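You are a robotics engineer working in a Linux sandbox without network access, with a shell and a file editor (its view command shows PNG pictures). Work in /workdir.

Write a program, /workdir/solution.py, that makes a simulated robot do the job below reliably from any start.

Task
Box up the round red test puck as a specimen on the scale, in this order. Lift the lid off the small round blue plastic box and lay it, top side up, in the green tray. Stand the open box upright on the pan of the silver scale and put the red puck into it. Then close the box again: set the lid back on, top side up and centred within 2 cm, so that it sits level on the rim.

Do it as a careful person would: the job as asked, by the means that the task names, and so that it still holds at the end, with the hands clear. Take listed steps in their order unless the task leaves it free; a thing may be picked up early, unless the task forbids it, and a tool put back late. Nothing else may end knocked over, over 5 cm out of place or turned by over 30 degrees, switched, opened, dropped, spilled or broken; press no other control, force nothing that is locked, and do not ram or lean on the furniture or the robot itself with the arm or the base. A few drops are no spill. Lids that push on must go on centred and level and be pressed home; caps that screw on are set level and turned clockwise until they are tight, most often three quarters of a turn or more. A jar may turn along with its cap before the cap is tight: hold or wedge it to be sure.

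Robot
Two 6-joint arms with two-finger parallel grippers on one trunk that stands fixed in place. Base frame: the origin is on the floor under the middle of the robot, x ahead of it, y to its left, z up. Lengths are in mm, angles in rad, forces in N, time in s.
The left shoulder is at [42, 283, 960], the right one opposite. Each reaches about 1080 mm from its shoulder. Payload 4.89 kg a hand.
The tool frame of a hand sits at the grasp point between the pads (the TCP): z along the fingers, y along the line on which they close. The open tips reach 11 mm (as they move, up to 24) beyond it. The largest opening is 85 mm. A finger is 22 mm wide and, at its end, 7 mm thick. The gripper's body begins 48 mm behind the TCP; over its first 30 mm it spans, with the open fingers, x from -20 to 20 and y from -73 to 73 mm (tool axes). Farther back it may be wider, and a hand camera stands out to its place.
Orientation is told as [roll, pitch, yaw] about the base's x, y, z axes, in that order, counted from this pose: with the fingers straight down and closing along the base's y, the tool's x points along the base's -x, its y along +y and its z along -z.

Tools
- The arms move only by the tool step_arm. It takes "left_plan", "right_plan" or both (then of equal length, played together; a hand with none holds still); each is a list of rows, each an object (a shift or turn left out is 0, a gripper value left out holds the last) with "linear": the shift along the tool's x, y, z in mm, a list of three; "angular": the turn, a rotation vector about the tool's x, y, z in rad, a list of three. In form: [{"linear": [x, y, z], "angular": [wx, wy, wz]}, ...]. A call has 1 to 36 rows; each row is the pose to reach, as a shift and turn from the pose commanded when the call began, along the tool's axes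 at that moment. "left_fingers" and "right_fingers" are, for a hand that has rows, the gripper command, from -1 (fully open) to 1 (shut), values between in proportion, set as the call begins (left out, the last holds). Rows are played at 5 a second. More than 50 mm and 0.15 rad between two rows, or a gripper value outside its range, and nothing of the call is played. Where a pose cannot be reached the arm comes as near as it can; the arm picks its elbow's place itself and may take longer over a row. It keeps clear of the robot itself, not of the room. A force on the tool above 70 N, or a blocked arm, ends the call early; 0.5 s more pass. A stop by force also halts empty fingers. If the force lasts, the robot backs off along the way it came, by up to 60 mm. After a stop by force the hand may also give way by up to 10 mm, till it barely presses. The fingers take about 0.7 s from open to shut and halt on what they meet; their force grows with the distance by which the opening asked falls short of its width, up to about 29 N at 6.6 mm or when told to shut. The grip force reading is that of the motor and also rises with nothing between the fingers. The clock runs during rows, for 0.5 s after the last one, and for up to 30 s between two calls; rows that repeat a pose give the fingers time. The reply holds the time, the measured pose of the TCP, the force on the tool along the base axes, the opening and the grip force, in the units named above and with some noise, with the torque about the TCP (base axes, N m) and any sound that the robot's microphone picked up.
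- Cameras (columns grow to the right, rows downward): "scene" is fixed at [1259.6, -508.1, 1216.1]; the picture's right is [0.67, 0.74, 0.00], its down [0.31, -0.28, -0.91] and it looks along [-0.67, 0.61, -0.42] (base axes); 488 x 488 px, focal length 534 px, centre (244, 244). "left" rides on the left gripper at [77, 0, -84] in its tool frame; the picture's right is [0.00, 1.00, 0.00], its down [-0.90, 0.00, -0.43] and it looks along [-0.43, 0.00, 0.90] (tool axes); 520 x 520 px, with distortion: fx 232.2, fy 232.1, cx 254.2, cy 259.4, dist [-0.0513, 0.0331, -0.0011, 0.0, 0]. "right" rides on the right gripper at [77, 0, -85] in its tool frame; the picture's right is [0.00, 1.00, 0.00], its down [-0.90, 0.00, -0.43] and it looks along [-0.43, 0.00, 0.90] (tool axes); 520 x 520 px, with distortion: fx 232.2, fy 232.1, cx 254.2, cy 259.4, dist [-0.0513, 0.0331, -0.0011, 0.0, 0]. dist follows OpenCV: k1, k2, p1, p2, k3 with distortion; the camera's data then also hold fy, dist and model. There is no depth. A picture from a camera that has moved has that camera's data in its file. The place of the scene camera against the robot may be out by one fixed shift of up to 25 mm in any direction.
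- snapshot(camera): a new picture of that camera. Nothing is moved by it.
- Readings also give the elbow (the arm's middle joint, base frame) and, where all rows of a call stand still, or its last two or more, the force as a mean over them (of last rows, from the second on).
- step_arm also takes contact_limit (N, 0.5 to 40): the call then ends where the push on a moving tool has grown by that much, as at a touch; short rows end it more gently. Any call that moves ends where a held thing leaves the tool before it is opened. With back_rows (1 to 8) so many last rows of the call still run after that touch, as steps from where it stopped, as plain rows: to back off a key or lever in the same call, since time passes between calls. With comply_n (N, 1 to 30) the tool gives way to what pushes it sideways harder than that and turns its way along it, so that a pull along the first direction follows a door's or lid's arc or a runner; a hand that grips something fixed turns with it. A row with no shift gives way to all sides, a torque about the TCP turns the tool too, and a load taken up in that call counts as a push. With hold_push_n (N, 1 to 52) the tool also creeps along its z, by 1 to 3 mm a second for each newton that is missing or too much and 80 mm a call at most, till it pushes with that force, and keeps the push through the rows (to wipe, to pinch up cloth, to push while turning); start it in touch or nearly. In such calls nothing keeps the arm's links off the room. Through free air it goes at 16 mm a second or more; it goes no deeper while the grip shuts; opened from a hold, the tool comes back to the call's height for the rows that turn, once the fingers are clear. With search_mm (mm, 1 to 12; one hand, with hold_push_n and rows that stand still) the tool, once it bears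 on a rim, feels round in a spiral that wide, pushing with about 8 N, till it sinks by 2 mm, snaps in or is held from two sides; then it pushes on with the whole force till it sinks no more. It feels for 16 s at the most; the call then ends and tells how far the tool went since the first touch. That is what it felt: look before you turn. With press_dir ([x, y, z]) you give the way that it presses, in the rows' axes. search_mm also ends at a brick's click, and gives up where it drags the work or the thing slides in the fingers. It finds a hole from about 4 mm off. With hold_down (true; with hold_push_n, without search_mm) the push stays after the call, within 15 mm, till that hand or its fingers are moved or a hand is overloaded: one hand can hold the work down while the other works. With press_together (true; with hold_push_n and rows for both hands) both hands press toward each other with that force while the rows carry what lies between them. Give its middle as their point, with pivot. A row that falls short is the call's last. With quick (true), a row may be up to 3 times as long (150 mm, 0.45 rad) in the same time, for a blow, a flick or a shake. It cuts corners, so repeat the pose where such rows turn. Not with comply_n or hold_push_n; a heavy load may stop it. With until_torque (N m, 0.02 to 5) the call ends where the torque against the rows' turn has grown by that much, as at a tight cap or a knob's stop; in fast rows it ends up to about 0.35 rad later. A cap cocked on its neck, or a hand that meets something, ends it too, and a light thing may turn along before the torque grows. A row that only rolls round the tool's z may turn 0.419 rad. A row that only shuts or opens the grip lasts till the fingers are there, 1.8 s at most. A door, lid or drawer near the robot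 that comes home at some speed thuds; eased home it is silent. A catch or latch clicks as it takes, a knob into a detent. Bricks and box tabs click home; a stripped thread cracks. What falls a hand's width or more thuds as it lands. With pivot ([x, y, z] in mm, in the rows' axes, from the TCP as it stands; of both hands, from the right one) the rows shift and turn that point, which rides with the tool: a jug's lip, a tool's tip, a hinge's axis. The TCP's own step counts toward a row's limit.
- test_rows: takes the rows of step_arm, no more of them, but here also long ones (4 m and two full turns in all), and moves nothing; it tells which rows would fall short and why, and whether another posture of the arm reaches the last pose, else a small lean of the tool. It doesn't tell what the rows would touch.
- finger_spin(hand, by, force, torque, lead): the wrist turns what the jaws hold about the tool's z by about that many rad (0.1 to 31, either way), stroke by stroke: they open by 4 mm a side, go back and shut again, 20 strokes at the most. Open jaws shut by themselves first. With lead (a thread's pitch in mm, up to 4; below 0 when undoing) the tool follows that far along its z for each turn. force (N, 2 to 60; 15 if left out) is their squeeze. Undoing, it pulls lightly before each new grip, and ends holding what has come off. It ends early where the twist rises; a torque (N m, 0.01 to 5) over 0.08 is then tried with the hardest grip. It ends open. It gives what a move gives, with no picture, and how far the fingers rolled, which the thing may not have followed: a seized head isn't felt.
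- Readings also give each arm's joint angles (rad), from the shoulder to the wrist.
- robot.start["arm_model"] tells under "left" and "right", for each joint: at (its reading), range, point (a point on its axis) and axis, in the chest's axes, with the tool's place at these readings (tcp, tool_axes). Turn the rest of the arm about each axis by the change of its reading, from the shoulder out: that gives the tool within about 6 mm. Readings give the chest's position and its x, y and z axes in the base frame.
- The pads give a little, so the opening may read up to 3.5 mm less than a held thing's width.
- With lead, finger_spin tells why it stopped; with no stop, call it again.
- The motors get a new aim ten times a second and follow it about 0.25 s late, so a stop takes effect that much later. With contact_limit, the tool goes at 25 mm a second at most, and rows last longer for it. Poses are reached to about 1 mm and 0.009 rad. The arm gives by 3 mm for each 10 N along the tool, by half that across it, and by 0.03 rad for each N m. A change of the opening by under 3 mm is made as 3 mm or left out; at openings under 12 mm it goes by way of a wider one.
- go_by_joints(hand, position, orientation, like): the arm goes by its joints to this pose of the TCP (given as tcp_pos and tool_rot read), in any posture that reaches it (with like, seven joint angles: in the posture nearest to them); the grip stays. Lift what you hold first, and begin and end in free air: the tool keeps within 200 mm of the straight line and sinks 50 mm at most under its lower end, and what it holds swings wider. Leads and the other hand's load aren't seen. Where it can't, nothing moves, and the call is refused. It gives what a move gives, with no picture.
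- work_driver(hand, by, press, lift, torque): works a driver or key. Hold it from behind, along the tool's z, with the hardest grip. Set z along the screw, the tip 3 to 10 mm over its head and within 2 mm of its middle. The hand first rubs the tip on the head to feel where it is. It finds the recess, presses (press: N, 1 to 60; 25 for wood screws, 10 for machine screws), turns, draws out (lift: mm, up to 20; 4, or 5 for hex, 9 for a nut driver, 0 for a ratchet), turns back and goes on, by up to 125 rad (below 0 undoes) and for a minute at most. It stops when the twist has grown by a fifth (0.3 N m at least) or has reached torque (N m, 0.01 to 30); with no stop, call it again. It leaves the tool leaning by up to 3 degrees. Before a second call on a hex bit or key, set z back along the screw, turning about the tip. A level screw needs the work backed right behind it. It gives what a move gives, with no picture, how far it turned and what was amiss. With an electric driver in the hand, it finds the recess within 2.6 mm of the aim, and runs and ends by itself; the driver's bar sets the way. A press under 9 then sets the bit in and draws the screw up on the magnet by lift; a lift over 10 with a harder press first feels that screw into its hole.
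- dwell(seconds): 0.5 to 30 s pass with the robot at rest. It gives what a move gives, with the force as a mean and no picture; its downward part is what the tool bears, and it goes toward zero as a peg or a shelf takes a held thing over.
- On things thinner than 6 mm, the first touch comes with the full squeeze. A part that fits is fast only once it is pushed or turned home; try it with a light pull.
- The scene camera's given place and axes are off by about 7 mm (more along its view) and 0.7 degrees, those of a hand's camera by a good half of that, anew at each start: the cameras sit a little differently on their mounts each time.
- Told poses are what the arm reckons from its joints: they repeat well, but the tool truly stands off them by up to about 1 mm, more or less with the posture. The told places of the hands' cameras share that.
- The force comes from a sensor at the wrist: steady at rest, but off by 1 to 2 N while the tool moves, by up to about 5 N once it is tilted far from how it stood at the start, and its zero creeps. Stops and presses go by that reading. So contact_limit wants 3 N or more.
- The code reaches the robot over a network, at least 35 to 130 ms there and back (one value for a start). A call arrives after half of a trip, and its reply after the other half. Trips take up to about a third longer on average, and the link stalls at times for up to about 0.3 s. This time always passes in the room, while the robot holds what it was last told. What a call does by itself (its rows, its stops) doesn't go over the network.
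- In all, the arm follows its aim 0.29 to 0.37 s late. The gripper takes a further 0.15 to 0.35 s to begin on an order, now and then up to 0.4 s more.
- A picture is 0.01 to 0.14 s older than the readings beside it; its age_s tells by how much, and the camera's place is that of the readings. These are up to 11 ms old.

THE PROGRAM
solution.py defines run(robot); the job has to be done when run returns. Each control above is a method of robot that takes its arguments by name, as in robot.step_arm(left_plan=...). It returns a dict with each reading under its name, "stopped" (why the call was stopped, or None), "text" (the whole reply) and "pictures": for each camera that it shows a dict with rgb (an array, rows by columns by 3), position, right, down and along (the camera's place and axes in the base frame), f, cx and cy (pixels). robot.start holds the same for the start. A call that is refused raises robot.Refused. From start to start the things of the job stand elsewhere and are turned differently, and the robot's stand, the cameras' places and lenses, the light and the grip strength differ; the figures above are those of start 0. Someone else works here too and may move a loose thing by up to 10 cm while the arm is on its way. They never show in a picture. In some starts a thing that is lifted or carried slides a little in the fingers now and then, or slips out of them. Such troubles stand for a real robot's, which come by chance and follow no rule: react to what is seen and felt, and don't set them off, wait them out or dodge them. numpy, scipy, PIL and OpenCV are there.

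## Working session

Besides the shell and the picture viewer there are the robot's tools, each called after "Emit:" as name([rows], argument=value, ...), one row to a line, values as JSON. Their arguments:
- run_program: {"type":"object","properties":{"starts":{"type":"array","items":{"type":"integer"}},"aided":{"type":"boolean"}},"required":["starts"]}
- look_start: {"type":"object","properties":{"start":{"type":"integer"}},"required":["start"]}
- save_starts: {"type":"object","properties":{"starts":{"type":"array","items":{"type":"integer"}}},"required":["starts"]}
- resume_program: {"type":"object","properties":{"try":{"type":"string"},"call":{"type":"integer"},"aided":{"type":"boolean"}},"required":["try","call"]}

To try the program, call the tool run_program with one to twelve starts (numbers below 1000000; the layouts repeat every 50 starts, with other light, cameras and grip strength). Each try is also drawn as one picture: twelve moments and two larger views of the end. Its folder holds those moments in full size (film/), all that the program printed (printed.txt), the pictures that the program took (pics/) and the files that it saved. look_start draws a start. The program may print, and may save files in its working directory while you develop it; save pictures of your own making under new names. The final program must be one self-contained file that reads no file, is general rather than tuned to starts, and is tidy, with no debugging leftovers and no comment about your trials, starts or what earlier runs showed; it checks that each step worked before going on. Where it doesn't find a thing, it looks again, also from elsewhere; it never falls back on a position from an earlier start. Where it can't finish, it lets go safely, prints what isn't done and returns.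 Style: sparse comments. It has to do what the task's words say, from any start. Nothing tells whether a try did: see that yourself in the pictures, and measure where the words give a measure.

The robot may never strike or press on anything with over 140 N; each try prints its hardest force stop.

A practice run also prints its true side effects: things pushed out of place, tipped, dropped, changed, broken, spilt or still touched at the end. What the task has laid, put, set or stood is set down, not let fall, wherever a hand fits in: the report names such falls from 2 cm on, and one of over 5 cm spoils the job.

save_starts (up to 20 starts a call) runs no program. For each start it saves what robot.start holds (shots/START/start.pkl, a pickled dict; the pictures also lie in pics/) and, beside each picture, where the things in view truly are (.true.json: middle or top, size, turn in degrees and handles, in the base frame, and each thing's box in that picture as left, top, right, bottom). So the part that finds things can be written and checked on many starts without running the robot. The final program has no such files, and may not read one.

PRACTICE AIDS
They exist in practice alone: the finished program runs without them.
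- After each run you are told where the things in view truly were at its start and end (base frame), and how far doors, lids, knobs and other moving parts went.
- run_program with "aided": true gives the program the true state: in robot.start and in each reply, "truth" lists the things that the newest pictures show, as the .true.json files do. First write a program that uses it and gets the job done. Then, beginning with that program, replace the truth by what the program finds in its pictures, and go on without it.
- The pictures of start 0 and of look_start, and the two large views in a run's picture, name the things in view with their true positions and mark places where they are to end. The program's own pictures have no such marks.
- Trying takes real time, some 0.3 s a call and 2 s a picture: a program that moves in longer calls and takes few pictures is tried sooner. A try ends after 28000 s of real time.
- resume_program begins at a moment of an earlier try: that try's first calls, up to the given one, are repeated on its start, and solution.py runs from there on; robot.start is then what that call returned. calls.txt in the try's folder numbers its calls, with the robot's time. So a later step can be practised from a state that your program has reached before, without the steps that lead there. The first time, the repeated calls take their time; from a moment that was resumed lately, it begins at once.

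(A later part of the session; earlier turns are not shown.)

View /tmp/a.png

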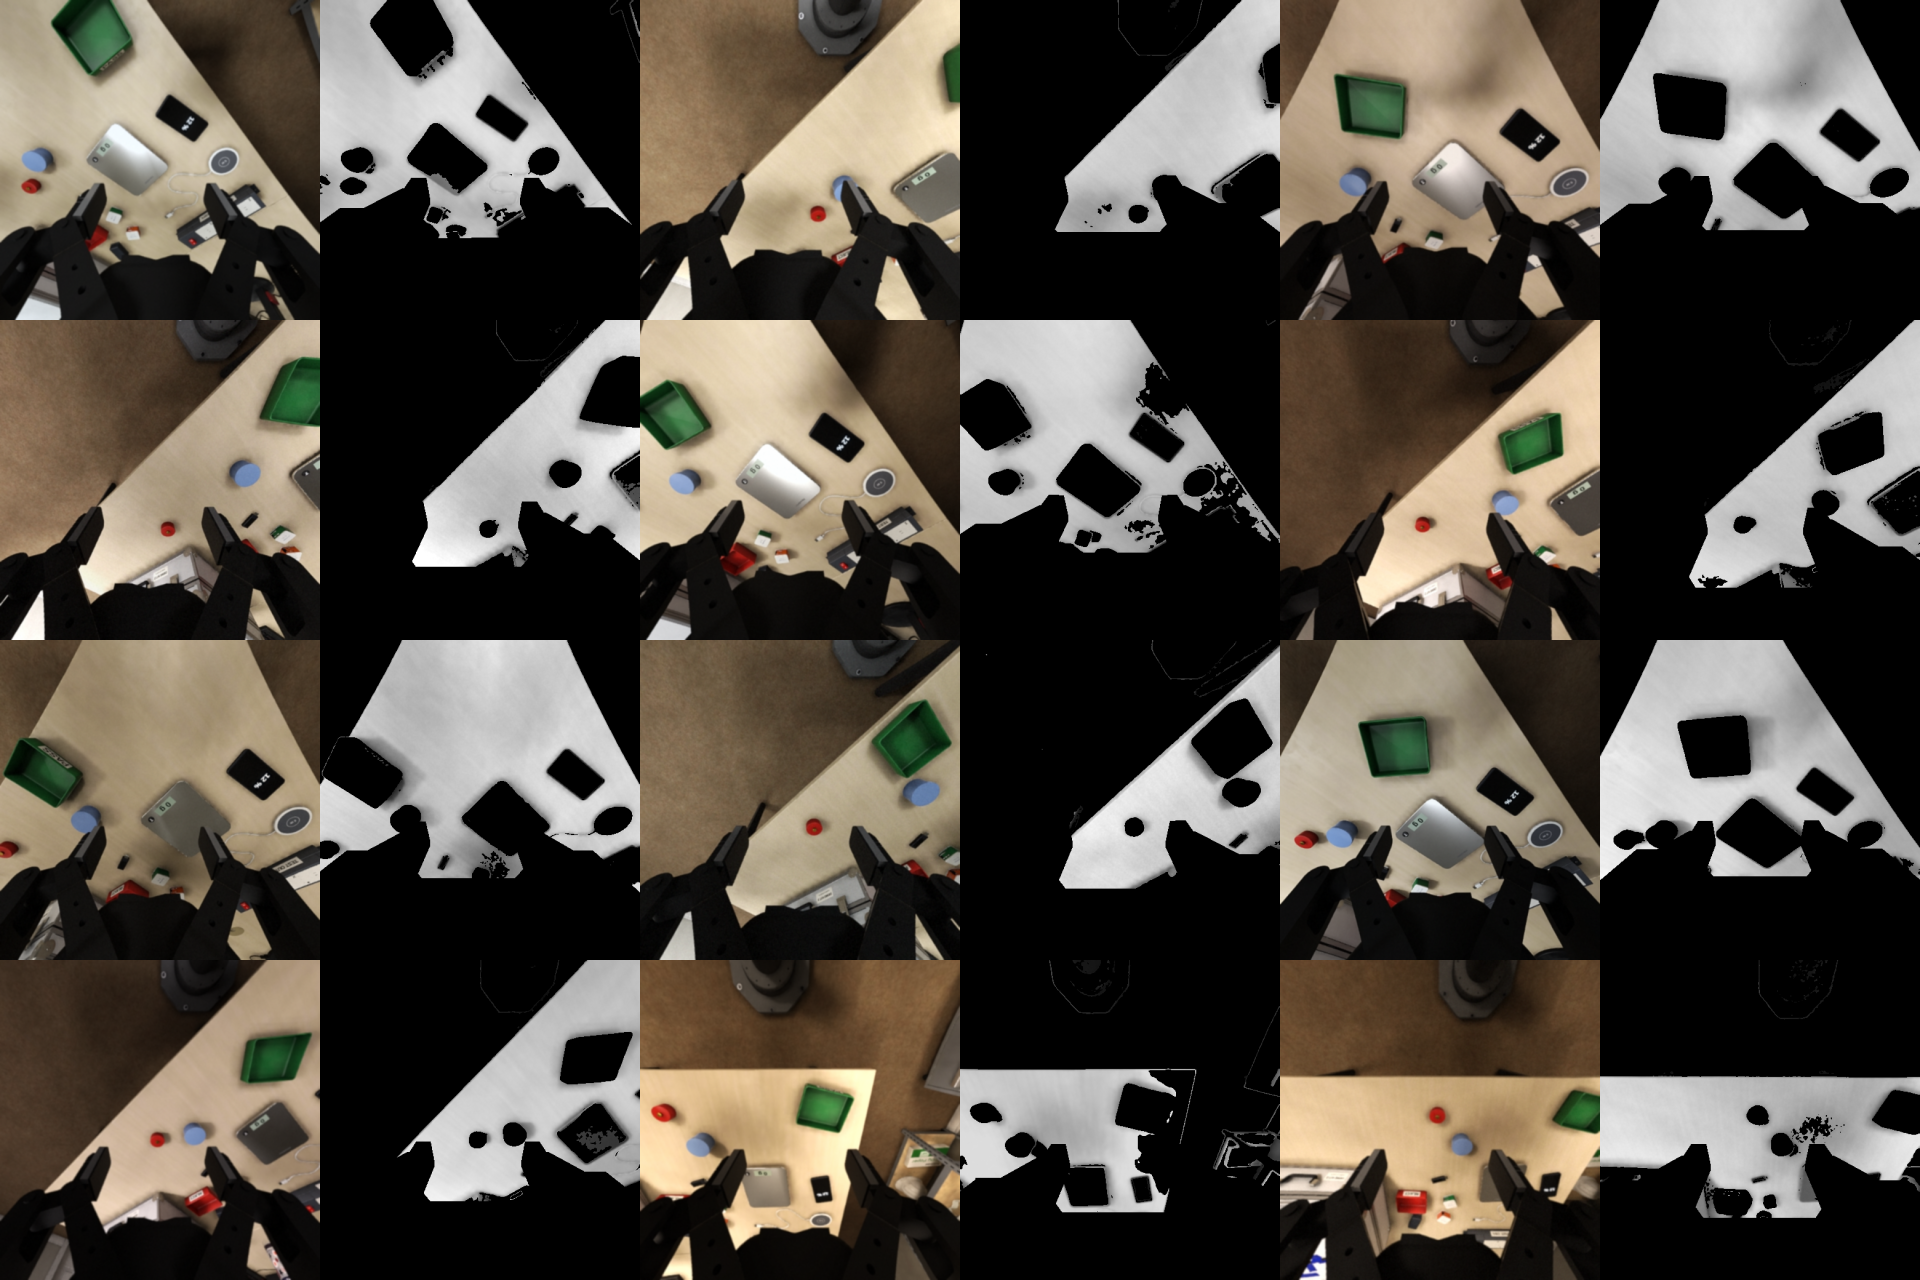

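```bash
cd /workdir && ls && cat build.sh && wc -l src/*.py && cat src/p1_vision.py
```

```text
__pycache__
build.sh
calx.pkl
dev.py
m2.py
mont.py
pics
runs
shots
solution.py
src
start0
t1.py
t2.py
t3.py
t4.py
t5.py
t6.py
t7.py
tab.py
tab2.py
#!/bin/sh
cd /workdir; cat src/p1_vision.py src/p2_arm.py src/p3_job.py > solution.py
[ "$1" = final ] || cat src/x_debug.py >> solution.py
python3 -m py_compile solution.py
  396 src/p1_vision.py
  138 src/p2_arm.py
  538 src/p3_job.py
   20 src/x_cal.py
   55 src/x_debug.py
 1147 total
"""Box up the red test puck on the scale: lid to tray, box to pan, puck in, lid on.

Lengths are in mm, angles in rad. Things are found by fitting their outlines to the pictures.
"""
from dataclasses import dataclass, field
from functools import cached_property
from itertools import product

import cv2
import numpy as np
from scipy.spatial.transform import Rotation

UP = np.array([0.0, 0.0, 1.0])
OPEN_GAP = 85.0
FLOOR = 2.0                     # thickness of the floor of the tray and of the box
TRAY_INSIDE = (62.5, 52.5)      # half sizes
SCALE_SIZE = (220.0, 170.0)
DISPLAY_SHIFT, PAN_SHIFT = 88.0, 18.0   # from the scale's middle, to opposite ends


class Trouble(Exception):
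    """Something didn't work; it may be tried again."""


# ---------------------------------------------------------------- geometry

def turned(vector):
    return cv2.Rodrigues(np.asarray(vector, float))[0]


def heading(angle):
    return np.array([np.cos(angle), np.sin(angle), 0.0])


def wrapped(angle):
    return (angle + np.pi) % (2 * np.pi) - np.pi


def apart(a, b):
    return np.linalg.norm((a - b)[..., :2], axis=-1)


def ring(radius, z=0.0, count=48):
    return np.array([radius * heading(a) + z * UP for a in (np.arange(count) + 0.5) * 2 * np.pi / count])


def prism(radius, low, high, half=(0.0, 0.0)):
    """Vertices of a cylinder or, with half sizes, of a block with rounded corners."""
    points = np.vstack([ring(radius, low), ring(radius, high)])
    return points + np.sign(points) * [*half, 0]


def block(xs, ys, zs):
    return np.array(list(product(xs, ys, zs)), float)


def best(poses):
    return max((p for p in poses if p is not None), key=lambda p: p.score, default=None)


@dataclass
class Pose:
    """A frame; that of a thing sits in the middle of its underside."""
    at: np.ndarray
    axes: np.ndarray = field(default_factory=lambda: np.eye(3))
    score: float = 0.0

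    def to_world(self, points):
        return points @ self.axes.T + self.at

    def to_local(self, points):
        return (points - self.at) @ self.axes

    def carrying(self, other):
        return Pose(self.to_world(other.at), self.axes @ other.axes, other.score)

    def relative(self, other):
        return Pose(self.to_local(other.at), self.axes.T @ other.axes, other.score)

    @property
    def tilt(self):
        return np.arccos(np.clip(self.axes[2, 2], -1, 1))

    @property
    def yaw(self):
        return np.arctan2(self.axes[1, 0], self.axes[0, 0])


@dataclass(eq=False)
class Shape:
    name: str
    colour: str
    radius: float
    height: float
    parts: list
    yaws: tuple = (0.0,)


LID = Shape("lid", "blue", 34.5, 10.0, [prism(34.5, 0, 10)])
BOX = Shape("box", "blue", 32.0, 30.0, [prism(32, 0, 30)])
CLOSED_BOX = Shape("closed box", "blue", 34.5, 40.0, [prism(32, 0, 30), prism(34.5, 30, 40)])
PUCK = Shape("puck", "red", 25.0, 20.0, [prism(25, 0, 20)])
TRAY = Shape("tray", "green", 65.0, 40.0, [prism(6, 0, 40, (58.5, 48.5))], tuple(np.arange(12) * np.pi / 12))
SCALE = Shape("scale", "", 110.0, 18.0, [prism(15, 0, 18, (110, 70))])
BARE_SPOT = Shape("free spot", "", 60.0, 0.0, [])


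def finger_reach(gap):
    """How far the tips stand beyond the TCP; they swing on a 57 mm link."""
    return np.sqrt(57.15 ** 2 - (gap / 2 - 4.9) ** 2) - 32.5


def hand_parts(gap):
    """The gripper as convex parts in the tool frame."""
    tip, y = finger_reach(gap), gap / 2
    finger = [block((-11, 11), (y, y + 8), (tip - 38, tip)),
              np.vstack([block((-8, 8), (y + 6, y + 12), (tip - 10,)),
                         block((-14, 14), (y + 4, y + 26), (tip - 42,))]),
              np.vstack([block((-20, 20), (y, y + 28), (tip - 42,)),
                         block((-20, 20), (8, 73), (-62,))])]
    return finger + [part * [1, -1, 1] for part in finger] + [block((-22, 22), (-45, 45), (-70, -50))]


# ---------------------------------------------------------------- pictures

def told_camera(picture):
    return Pose(np.array(picture["position"], float), np.array([picture[k] for k in ("right", "down", "along")]).T)


class View:
    """A picture, its camera, and which of its pixels are clear of the hand and its load."""

    def __init__(self, picture, camera=None):
        self.camera = camera or told_camera(picture)
        self.focal = np.array([picture["f"], picture.get("fy", picture["f"])])
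        self.centre = np.array([picture["cx"], picture["cy"]])
        self.dist = np.array(picture.get("dist", np.zeros(5)), float)
        self.rgb = cv2.GaussianBlur(picture["rgb"].astype(np.float32), (0, 0), 0.7)
        self.clear = np.ones(self.rgb.shape[:2], np.float32)
        r, g, b = cv2.split(self.rgb)
        self.level = level = self.rgb.max(axis=2) + 10
        pink = (level > 150) & ((r - 2 * g + b) / level > 0.12) & ((r - g) / level > 0.15)
        self.masks = {"blue": ((b - g) / level > 0.06) & ((b - r) / level > 0.13),
                      "red": ((r - np.maximum(g, b)) / level > 0.42) | pink,
                      "green": (g - np.maximum(r, b)) / level > 0.15}
        self.tints = {"blue": b - (r + g) / 2, "red": r - g, "green": g - (r + b) / 2}

    @cached_property
    def tabletop(self):
        """Brightness against the table's where a pixel has the table's hue, else 0."""
        r, g, b = cv2.split(cv2.blur(self.rgb, (3, 3)))
        warm, rosy = (r - b) / self.level, (r - g) / self.level
        likely = (self.clear > 0) & (warm > 0.12) & (warm < 0.5) & (rosy > 0)
        if not likely.any():
            return np.zeros_like(self.level)
        likely &= self.level >= 0.7 * np.percentile(self.level[likely], 90)
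        alike = (np.abs(warm - np.median(warm[likely])) < 0.08) & (np.abs(rosy - np.median(rosy[likely])) < 0.05)
        return alike * self.clear * self.level / np.median(self.level[likely])

    def ideal(self, points):
        local = self.camera.to_local(points)
        return np.clip(local[..., :2] / np.maximum(local[..., 2:], 1e-3), -30, 30)

    def project(self, points):
        x, y = np.moveaxis(self.ideal(points), -1, 0)
        k1, k2, p1, p2, k3 = self.dist
        r2 = np.minimum(x * x + y * y, 4.0)
        gain = 1 + r2 * (k1 + r2 * (k2 + r2 * k3)) + 2 * (p1 * y + p2 * x)
        return np.stack([x * gain + p2 * r2, y * gain + p1 * r2], -1) * self.focal + self.centre

    def on_plane(self, pixel, z):
        flat = ((np.asarray(pixel) - self.centre) / self.focal).reshape(1, 1, 2)
        ray = self.camera.axes @ np.append(cv2.undistortPoints(flat, np.eye(3), self.dist), 1)
        return self.camera.at + ray * (z - self.camera.at[2]) / min(ray[2], -1e-3)

    def read(self, image, points):
        return sample(image, self.project(points))

    def silhouette(self, parts, pose, grow=0):
        mask = np.zeros(self.clear.shape, np.uint8)
        for part in parts:
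            corners = self.project(pose.to_world(part)).round().astype(np.int32)
            cv2.fillConvexPoly(mask, cv2.convexHull(corners), 1)
        return cv2.dilate(mask, np.ones((2 * grow + 1,) * 2, np.uint8)) > 0

    def hide(self, parts, pose):
        self.clear[self.silhouette(parts, pose, 4)] = 0


def sample(image, pixels):
    """The image at a list or grid of pixels; 0 outside it."""
    grid = pixels.astype(np.float32).reshape(len(pixels), -1, 2)
    values = cv2.remap(image.astype(np.float32, copy=False), grid, None, cv2.INTER_LINEAR)
    return values.reshape(pixels.shape[:-1] + image.shape[2:])


def outline(view, shape, pose, count=90):
    """Points on the shape's silhouette and their outward normals in the picture."""
    solids = [pose.to_world(part) for part in shape.parts]
    flats = [view.ideal(solid).astype(np.float32) for solid in solids]
    hulls = [cv2.convexHull(flat, returnPoints=False)[:, 0] for flat in flats]
    points, normals = [], []
    for solid, flat, hull in zip(solids, flats, hulls):
        loop = np.append(hull, hull[0])
        run = np.append(0, np.cumsum(np.linalg.norm(np.diff(flat[loop], axis=0), axis=1)))
        marks = (np.arange(count) + 0.5) * run[-1] / count
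        rim = np.stack([np.interp(marks, run, solid[loop, k]) for k in range(3)], -1)
        along = view.project(np.roll(rim, -1, 0)) - view.project(np.roll(rim, 1, 0))
        normal = along[:, ::-1] * [1, -1] / (np.linalg.norm(along, axis=1)[:, None] + 1e-9)
        keep = np.ones(count, bool)
        for other, edge in zip(flats, hulls):
            if other is not flat:
                keep &= [cv2.pointPolygonTest(other[edge], q, False) <= 0 for q in view.ideal(rim).tolist()]
        points.append(rim[keep])
        normals.append(normal[keep])
    return np.vstack(points), np.vstack(normals)


def find_edges(image, pixels, normals, reach):
    """Offset, along each normal, of the steepest fall in the image, and the size of that fall."""
    steps = np.arange(-reach - 1.5, reach + 1.6, 0.5)
    profile = sample(image, pixels[:, None] + steps[:, None] * normals[:, None])
    fall = profile[:, :-4] - profile[:, 4:]
    peak = fall[:, 1:-1].argmax(axis=1) + 1
    before, top, after = (fall[np.arange(len(peak)), peak + k] for k in (-1, 0, 1))
    fine = np.clip(0.5 * (after - before) / np.maximum(2 * top - before - after, 1e-6), -1, 1)
    return steps[peak + 2] + 0.5 * fine, top


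def edge_motion(view, points, normals):
    """Pixels that each edge moves along its normal per mm of its point along x, y and z."""
    base = view.project(points)
    return np.stack([((view.project(points + 0.1 * d) - base) * normals).sum(1) for d in np.eye(3)], -1) * 10


def robust_step(jacobian, offsets, usable, slack, so_far, scale):
    """Least-squares step that ignores outliers; slack is the prior's spread for each unknown."""
    prior = 1 / np.maximum(np.square(slack), 1e-10)
    step = np.zeros(len(prior))
    for _ in range(6):
        weights = usable / (1 + ((offsets - jacobian @ step) / scale) ** 2) ** 2
        step = np.linalg.solve(jacobian.T @ (weights[:, None] * jacobian) + np.diag(prior),
                               jacobian.T @ (weights * offsets) - prior * so_far)
    return step


def fit(view, shape, pose, rise=0.0, tilt=(0.0, 0.0), least=0.6):
    """Refine a pose on the colour edges; rise and tilt say how far its height and slant may stray.

    The score is the share of the visible outline that matches, if the share `least` is visible.
    """
    slack = np.array([30, 30, rise, *tilt, 0.3 * (len(shape.yaws) > 1)])
    at, axes, total = pose.at, pose.axes, np.zeros(6)
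    for reach in (10, 8, 6, 4, 3, 3):
        points, normals = outline(view, shape, Pose(at, axes))
        pixels = view.project(points)
        offsets, falls = find_edges(view.tints[shape.colour], pixels, normals, reach)
        edges = pixels + offsets[:, None] * normals
        inside, outside = (sample(view.masks[shape.colour], edges + k * normals) > 0.5 for k in (-3, 3))
        shown = sample(view.clear, pixels) > 0.99
        if shape.colour == "blue":      # lid and box may overlap in the picture
            shown &= sample(view.masks["blue"], pixels + 4 * normals) < 0.5 if reach < 4 else True
        good = shown & inside & ~outside & (falls > 3)
        motion = edge_motion(view, points, normals)
        jacobian = np.hstack([motion, np.cross(points - at, motion)])
        step = robust_step(jacobian, offsets + 0.25, good, slack, total, reach / 2)
        at, axes, total = at + step[:3], turned(step[3:]) @ axes, total + step
    allowed = 0.8 + 0.015 * shape.radius * np.linalg.norm(motion, axis=1) * (1 + (shape is TRAY))
    hits = np.sum(good & (np.abs(offsets + 0.25 - jacobian @ step) < allowed))
    return Pose(at, axes, hits / max(shown.sum(), least * len(shown)))


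def guesses(view, shape, z, near=None, within=np.inf):
    """Rough upright poses at height z, one for each patch of the shape's colour that could be it."""
    mask = view.masks[shape.colour] & (view.clear > 0)
    signed = (2.0 * mask - 1).astype(np.float32) * view.clear
    _, _, stats, middles = cv2.connectedComponentsWithStats(mask.astype(np.uint8))
    span = np.linspace(-1.2, 1.2, 25) * shape.radius
    shifts = block(span, span, (0,))
    for area, middle in zip(stats[1:, cv2.CC_STAT_AREA], middles[1:]):
        if area < 40:
            continue
        seed = view.on_plane(middle, z + shape.height / 2)
        foot = seed - shape.height / 2 * UP
        if apart(seed, view.camera.at) > 1800 or (near is not None and apart(seed, near) > within):
            continue
        if area < 0.15 * view.silhouette(shape.parts, Pose(foot)).sum():
            continue
        trials = []
        for yaw in shape.yaws:
            rim = outline(view, shape, Pose(foot, turned(yaw * UP)), 32)[0] - seed
            inner, outer = (view.read(signed, seed + shifts[:, None] + k * rim).mean(1) for k in (0.85, 1.15))
            match = inner - outer / 2
            trials.append(Pose(foot + shifts[match.argmax()], turned(yaw * UP), match.max()))
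        if best(trials).score > 0.3:
            yield best(trials)


def looks_right(view, shape, pose):
    """Tell the open box, with its light rim round a dark inside, from the plain lid."""
    if shape not in (LID, BOX) or np.linalg.norm(pose.at - view.camera.at) > 400:
        return True
    rim, inside = (pose.to_world(ring(shape.radius - inset, shape.height)) for inset in (1.5, 7))
    shown = view.read(view.clear, rim) * view.read(view.clear, inside) > 0.99
    ratio = view.read(view.level, rim)[shown] / view.read(view.level, inside)[shown]
    return shown.sum() < 8 or (np.median(ratio) > 1.2) == (shape is BOX)


def detect(view, shape, z, near=None, within=np.inf, **freedom):
    """The best match of a shape that rests at about height z, or None."""
    poses = (fit(view, shape, guess, **freedom) for guess in guesses(view, shape, z, near, within))
    return best(p for p in poses if p.score > 0.55 and looks_right(view, shape, p))


def scale_evidence(view, middle, yaw, half, cell, unseen):
    """On a level grid, how well each of the scale's four sides and a display at either end would match."""
    axes = turned(yaw * UP)
    ticks = np.arange(-half, half + 1, cell)
    grid = middle + ticks[:, None, None] * axes[:, 0] + ticks[None, :, None] * axes[:, 1]
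    pixels = view.project(grid)
    r, g, b = cv2.split(sample(view.rgb, pixels))
    shown = cv2.erode(sample(view.clear, pixels), np.ones((3, 3), np.uint8)) > 0.99
    level = r + g + b + 40

    def mean(image, length, width):
        return cv2.blur(image.astype(np.float32), (int(width / cell) | 1, int(length / cell) | 1))

    def ahead(image, distance, axis):
        return np.roll(image, -round(distance / cell), axis)

    sides = []
    for axis, sign in product((0, 1), (1, -1)):
        warmer, lighter = (ahead(a, sign * cell, axis) - ahead(a, -sign * cell, axis)
                           for a in ((r - b) / level, np.log(level)))
        edge = np.clip(warmer / 0.035, -0.3, 1) / 2 + np.clip(np.abs(lighter) / 0.2, 0, 1) / 2
        strip = (0, SCALE_SIZE[1] - 30) if axis == 0 else (SCALE_SIZE[0] - 30, 0)
        sides.append(ahead(mean(np.where(shown, edge, unseen), *strip), sign * SCALE_SIZE[axis] / 2, axis))
    green = np.where(shown, (g - r) / level, 0)
    patch, beside = mean(green, 20, 60), mean(green, 12, 60)
    display = np.clip((patch - ahead(beside, 22, 0) / 2 - ahead(beside, -22, 0) / 2) / 0.025, 0, 1)
    display *= (patch < 0.08) & (mean(shown, 56, 60) > 0.7)
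    rim = int(SCALE_SIZE[0] / 2 / cell) + 2
    inner = np.s_[rim:-rim, rim:-rim]
    return (grid[inner], np.array([side[inner] for side in sides]),
            ahead(display, DISPLAY_SHIFT, 0)[inner], ahead(display, -DISPLAY_SHIFT, 0)[inner])


def match_scale(view, middle, yaw, half, cell):
    """The best place for the scale's top at this yaw, with its x away from the display."""
    grid, sides, front, back = scale_evidence(view, middle, yaw, half, cell, 0.35)
    score = 0.55 * sides.mean(axis=0) + 0.2 * sides.min(axis=0) + 0.25 * np.maximum(front, back)
    peak = np.unravel_index(score.argmax(), score.shape)
    return Pose(grid[peak], turned((yaw + np.pi * (front[peak] > back[peak])) * UP), score[peak])


def detect_scale(view, table, near, within):
    """The scale's pose, with its origin under the middle of the pan, or None."""
    middle = np.array([near[0], near[1], table + SCALE.height])
    top = best(match_scale(view, middle, yaw, within + 130, 5) for yaw in np.radians(np.arange(0, 180, 5)))
    top = best(match_scale(view, top.at, top.yaw + d, 140, 4) for d in np.radians(np.arange(-4, 5)))
    return top.carrying(Pose(np.array([PAN_SHIFT, 0, -SCALE.height]), score=top.score)) if top.score > 0.68 else None


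def scale_stands(view, pose):
    """Whether all that shows of the scale's sides is still where it was."""
    _, sides, _, _ = scale_evidence(view, pose.to_world(np.array([-PAN_SHIFT, 0, SCALE.height])), pose.yaw, 128, 4, 0.7)
    return sides.min(axis=0).max() > 0.45


def fit_mount(picture, mount, gap):
    """A hand camera's true pose in the tool frame, from the edges of the open finger pads."""
    view = View(picture, mount)
    tip, y = finger_reach(gap), gap / 2
    edges = [((8.6, y + 1.5, tip), (8.6, y + 5, tip)), ((5, y, tip), (-5, y, tip)),
             ((-10.8, y, tip - 6), (-10.8, y, tip - 28))]
    points, normals = [], []
    for (a, b), side in product(edges, (1, -1)):
        line = np.linspace(a, b, 10) * [1, side, 1]
        first, last, pad = view.project(np.array([line[0], line[-1], [0, side * y, tip - 15]]))
        normal = (last - first)[::-1] * [1, -1] / np.linalg.norm(last - first)
        points.append(line)
        normals.append(np.tile(normal * np.sign(normal @ (first - pad)), (10, 1)))
    points, normals = np.vstack(points), np.vstack(normals)
    dark = -view.rgb.mean(axis=2)
    across, along = np.arange(-12, 12.1), np.arange(-20, 20.1, 2)
    shifts = block(across, across, along) @ mount.axes.T
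    pixels, probes = view.project(points[1::2] - shifts[:, None]), 2 * normals[1::2]
    contrast = sample(dark, pixels - probes) - sample(dark, pixels + probes)
    shift = shifts[np.argmax(np.sqrt(np.clip(contrast, 0, None)).sum(axis=1))]
    for reach in (3, 2, 2):
        offsets, falls = find_edges(dark, view.project(points - shift), normals, reach)
        jacobian = -edge_motion(view, points - shift, normals)
        step = robust_step(jacobian, offsets, falls > 12, np.full(3, 6.0), shift, 1.0)
        shift = shift + step
    hits = (falls > 12) & (np.abs(offsets - jacobian @ step) < 0.8)
    return Pose(mount.at + shift, mount.axes, hits.mean())
```

```bash
cd /workdir && cat src/p2_arm.py src/x_debug.py
```

```text
# ---------------------------------------------------------------- arms

@dataclass
class Stance:
    """A tool pose: the fingers point down and lean towards the heading yaw; the camera rides behind."""
    at: np.ndarray
    yaw: float
    lean: float = 0.0

    @property
    def tool(self):
        return Pose(self.at, turned(self.yaw * UP) @ turned([0, np.pi - self.lean, 0]))

    def moved(self, shift):
        return Stance(self.at + shift, self.yaw, self.lean)

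    def at_height(self, z):
        return self.moved((z - self.at[2]) * UP)


class Arm:
    def __init__(self, robot, side):
        self.robot, self.side, self.reading = robot, side, robot.start
        self.load = self.grip = None        # the held shape and its pose in the tool frame
        self.mount = self.told_mount = self.tool.relative(told_camera(robot.start["pictures"][side]))
        model = robot.start["arm_model"][side]
        points, across = np.array(model["point"]), np.array(model["axis"][1])
        flat = points - np.outer(points @ across, across)
        self.base = np.array([*points[0, :2], points[1, 2]]) + robot.start["chest position"]
        self.offset = (points[5] - points[0]) @ across
        self.span = np.linalg.norm(flat[3] - flat[1]) + np.linalg.norm(flat[4] - flat[3])
        self.link = np.linalg.norm(np.cross(points[6] - points[5], model["axis"][6]))
        self.length = abs((model["tcp"] - points[5]) @ model["axis"][6])

    @property
    def gap(self):
        return self.reading[self.side + "_finger_gap"]

    @property
    def tool(self):
        axes = Rotation.from_euler("xyz", self.reading[self.side + "_tool_rot"]).as_matrix()
        return Pose(np.array(self.reading[self.side + "_tcp_pos"], float), axes * [-1, 1, -1])

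    @property
    def stance(self):
        tool = self.tool
        yaw = np.arctan2(-tool.axes[0, 1], tool.axes[1, 1])
        return Stance(tool.at, yaw, np.arctan2(tool.axes[:, 2] @ heading(yaw), -tool.axes[2, 2]))

    def bearing(self, point):
        """The heading of the arm's plane when its wrist is over the point."""
        x, y, _ = point - self.base
        return np.arctan2(y, x) - np.arcsin(np.clip(self.offset / np.hypot(x, y), -1, 1))

    def twist(self, stance):
        return wrapped(stance.yaw - self.bearing(stance.at))

    def reaches(self, stance, margin=12.0):
        tool = stance.tool
        wrist = tool.at - self.length * tool.axes[:, 2]
        across = heading(self.bearing(wrist) + np.pi / 2)
        link = np.cross(tool.axes[:, 2], across)
        link /= np.linalg.norm(link)
        stretch = np.linalg.norm(wrist - self.link * link - self.offset * across - self.base)
        return 230 < stretch < self.span - margin and -tool.axes[:, 0] @ link > np.cos(2.85)

    def drawn_in(self, stance):
        """The stance, moved towards the robot as far as it takes to reach it."""
        for _ in range(80):
            if self.reaches(stance, 6.0) or apart(stance.at, self.base) < 500:
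                break
            stance = stance.moved(-5 * heading(self.bearing(stance.at)))
        return stance

    def play(self, poses, **options):
        tool = self.tool
        rows = [{"linear": tool.to_local(p.at).tolist(),
                 "angular": Rotation.from_matrix(tool.axes.T @ p.axes).as_rotvec().tolist()} for p in poses]
        self.reading = self.robot.step_arm(**{self.side + "_plan": rows}, **options)
        return self.reading["stopped"]

    def move(self, goal, pace, **options):
        """Go straight to the goal at up to pace mm a row; returns why the arm stopped early, if it did."""
        start = self.stance
        first, last = (self.bearing(s.at) + self.twist(s) for s in (start, goal))
        turn = np.hypot(last - first, goal.lean - start.lean)
        rows = int(np.ceil(max(np.linalg.norm(goal.at - start.at) / pace, turn / 0.12, 1)))
        speeds = np.array([0.3, 0.7] + [1.0] * (rows - 2) + [0.7, 0.3] if pace > 10 else [1.0] * rows + [0.0])
        path = [Stance(start.at + s * (goal.at - start.at), first + s * (last - first),
                       start.lean + s * (goal.lean - start.lean)).tool for s in np.cumsum(speeds) / speeds.sum()]
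        stopped = None
        for piece in np.array_split(path, int(np.ceil(max(len(path) / 36, turn / 2.5)))):
            stopped = stopped or self.play(piece, **options)
        if self.load and not self.holds(self.load):
            raise Trouble(f"the {self.load.name} slipped out of the fingers")
        return stopped

    def go(self, goal, pace=None):
        stopped = self.move(goal, pace or (25.0 if self.load else 42.0))
        if stopped or np.linalg.norm(self.tool.at - goal.at) > 8:
            raise Trouble(f"the {self.side} arm didn't get there ({stopped or 'out of reach'})")

    def feel(self, goal, pace=5.0):
        """Move slowly and stop at a touch; tells whether there was one."""
        return bool(self.move(goal, pace, contact_limit=4.5))

    def set_gap(self, gap):
        self.play([self.tool], **{self.side + "_fingers": float(1 - 2 * gap / OPEN_GAP)})

    def holds(self, shape):
        return -7 < self.gap - 2 * shape.radius < 3

    def look(self, picture=None):
        """A view from the hand; on the way it checks the camera's mount or how the load lies."""
        picture = picture or self.robot.snapshot(camera=self.side)["pictures"][self.side]
        if self.mount.score < 0.9 and self.gap > OPEN_GAP - 2:
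            mount = fit_mount(picture, self.told_mount, self.gap)
            self.mount = mount if mount.score > max(self.mount.score, 0.6) else self.mount
        view = View(picture, self.tool.carrying(self.mount))
        view.hide(hand_parts(self.gap), self.tool)
        if self.load:
            self.follow_load(View(picture, self.mount))
            view.hide(self.load.parts, self.tool.carrying(self.grip))
        return view

    def follow_load(self, view):
        """Between the pads a load can only slide along x and z, and swing about y."""
        def refit(dx, dz):
            return fit(view, self.load, Pose(self.grip.at + [dx, 0, dz], self.grip.axes), 10, (0, 0.1))

        grip = refit(0, 0)
        if grip.score < 0.75:
            grip = best(refit(dx, dz) for dx, dz in product((-8, 0, 8), (-6, 0, 6)))
        if grip.score < 0.45:
            raise Trouble(f"can't see how the {self.load.name} lies in the fingers")
        self.grip = grip


def _debug():
    import time
    def fmt(p):
        return None if p is None else '%s tilt %.2f s %.2f' % (p.at.round(1), p.tilt, p.score)
    log = open('log.txt', 'w')
    def say(*a): print(*a, file=log, flush=True)
    def wrap(cls, name, show):
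        f = getattr(cls, name)
        def g(self, *a, **k):
            r = f(self, *a, **k)
            show(self, r, *a, **k)
            return r
        setattr(cls, name, g)
    def head(cls, name):
        f = getattr(cls, name)
        def g(self, *a, **k):
            say('>>', name, *[getattr(x, 'name', None) or getattr(x, 'side', '') for x in a])
            try:
                return f(self, *a, **k)
            except Trouble as e:
                say('!! ', name, e)
                raise
        setattr(cls, name, g)
    n = [0]
    def s_play(a, r, poses, **o):
        rd = a.reading; st = a.stance
        say('    %s t%.1f -> %s yaw %.2f lean %.2f err %s gap %.1f F %s %s %s' % (a.side[0], rd['t'], st.at.round(1), st.yaw, st.lean, (st.at - poses[-1].at).round(1), a.gap, rd[a.side + '_wrist_force'], o or '', (r or '')[:110]))
        for k in rd:
            if 'sound' in k or 'hear' in k: say('      SOUND', k, rd[k])
    wrap(Arm, 'play', s_play)
    def s_look(a, r, pic=None):
        n[0] += 1
        say('  look', n[0], a.side, 'mount %s %.2f' % (a.mount.at.round(1), a.mount.score), a.load and ('grip %s lean %.3f s %.2f' % (a.grip.at.round(1), np.arctan2(-a.grip.axes[0, 2], -a.grip.axes[2, 2]), a.grip.score)) or '')
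    wrap(Arm, 'look', s_look)
    wrap(Job, 'seen_in', lambda j, r, v, s, *a, **k: say('  seen', s.name, fmt(r)))
    wrap(Job, 'sight', lambda j, r, v, s, *a, **k: say('  sight', s.name, fmt(r)))
    wrap(Job, 'measure_table', lambda j, r, *a: say('  table', j.table))
    wrap(Job, 'find_closed_box', lambda j, r, *a: say('  table', j.table, fmt(j.where[BOX])))
    wrap(Job, 'check_closed', lambda j, r, *a: say('  closed', fmt(j.where[LID]), fmt(j.where[BOX])))
    wrap(Job, 'route', lambda j, r, *a: say('  route', r[0].side, 'twist %.2f lean %.2f' % (r[0].twist(r[1]), r[1].lean), r[2].name))
    for name in ('transfer', 'pick', 'put', 'check', 'recover', 'search', 'set_aside'):
        head(Job, name)
    f0 = globals()['fit']
    def f1(view, shape, pose, *a, **k):
        import sys
        r = f0(view, shape, pose, *a, **k)
        c = sys._getframe(1).f_code.co_name
        if c in ('pick', 'line_up', 'check_closed', 'sight', 'check'): say('  fit', c, shape.name, fmt(r))
        return r
    globals()['fit'] = f1


_debug()
```

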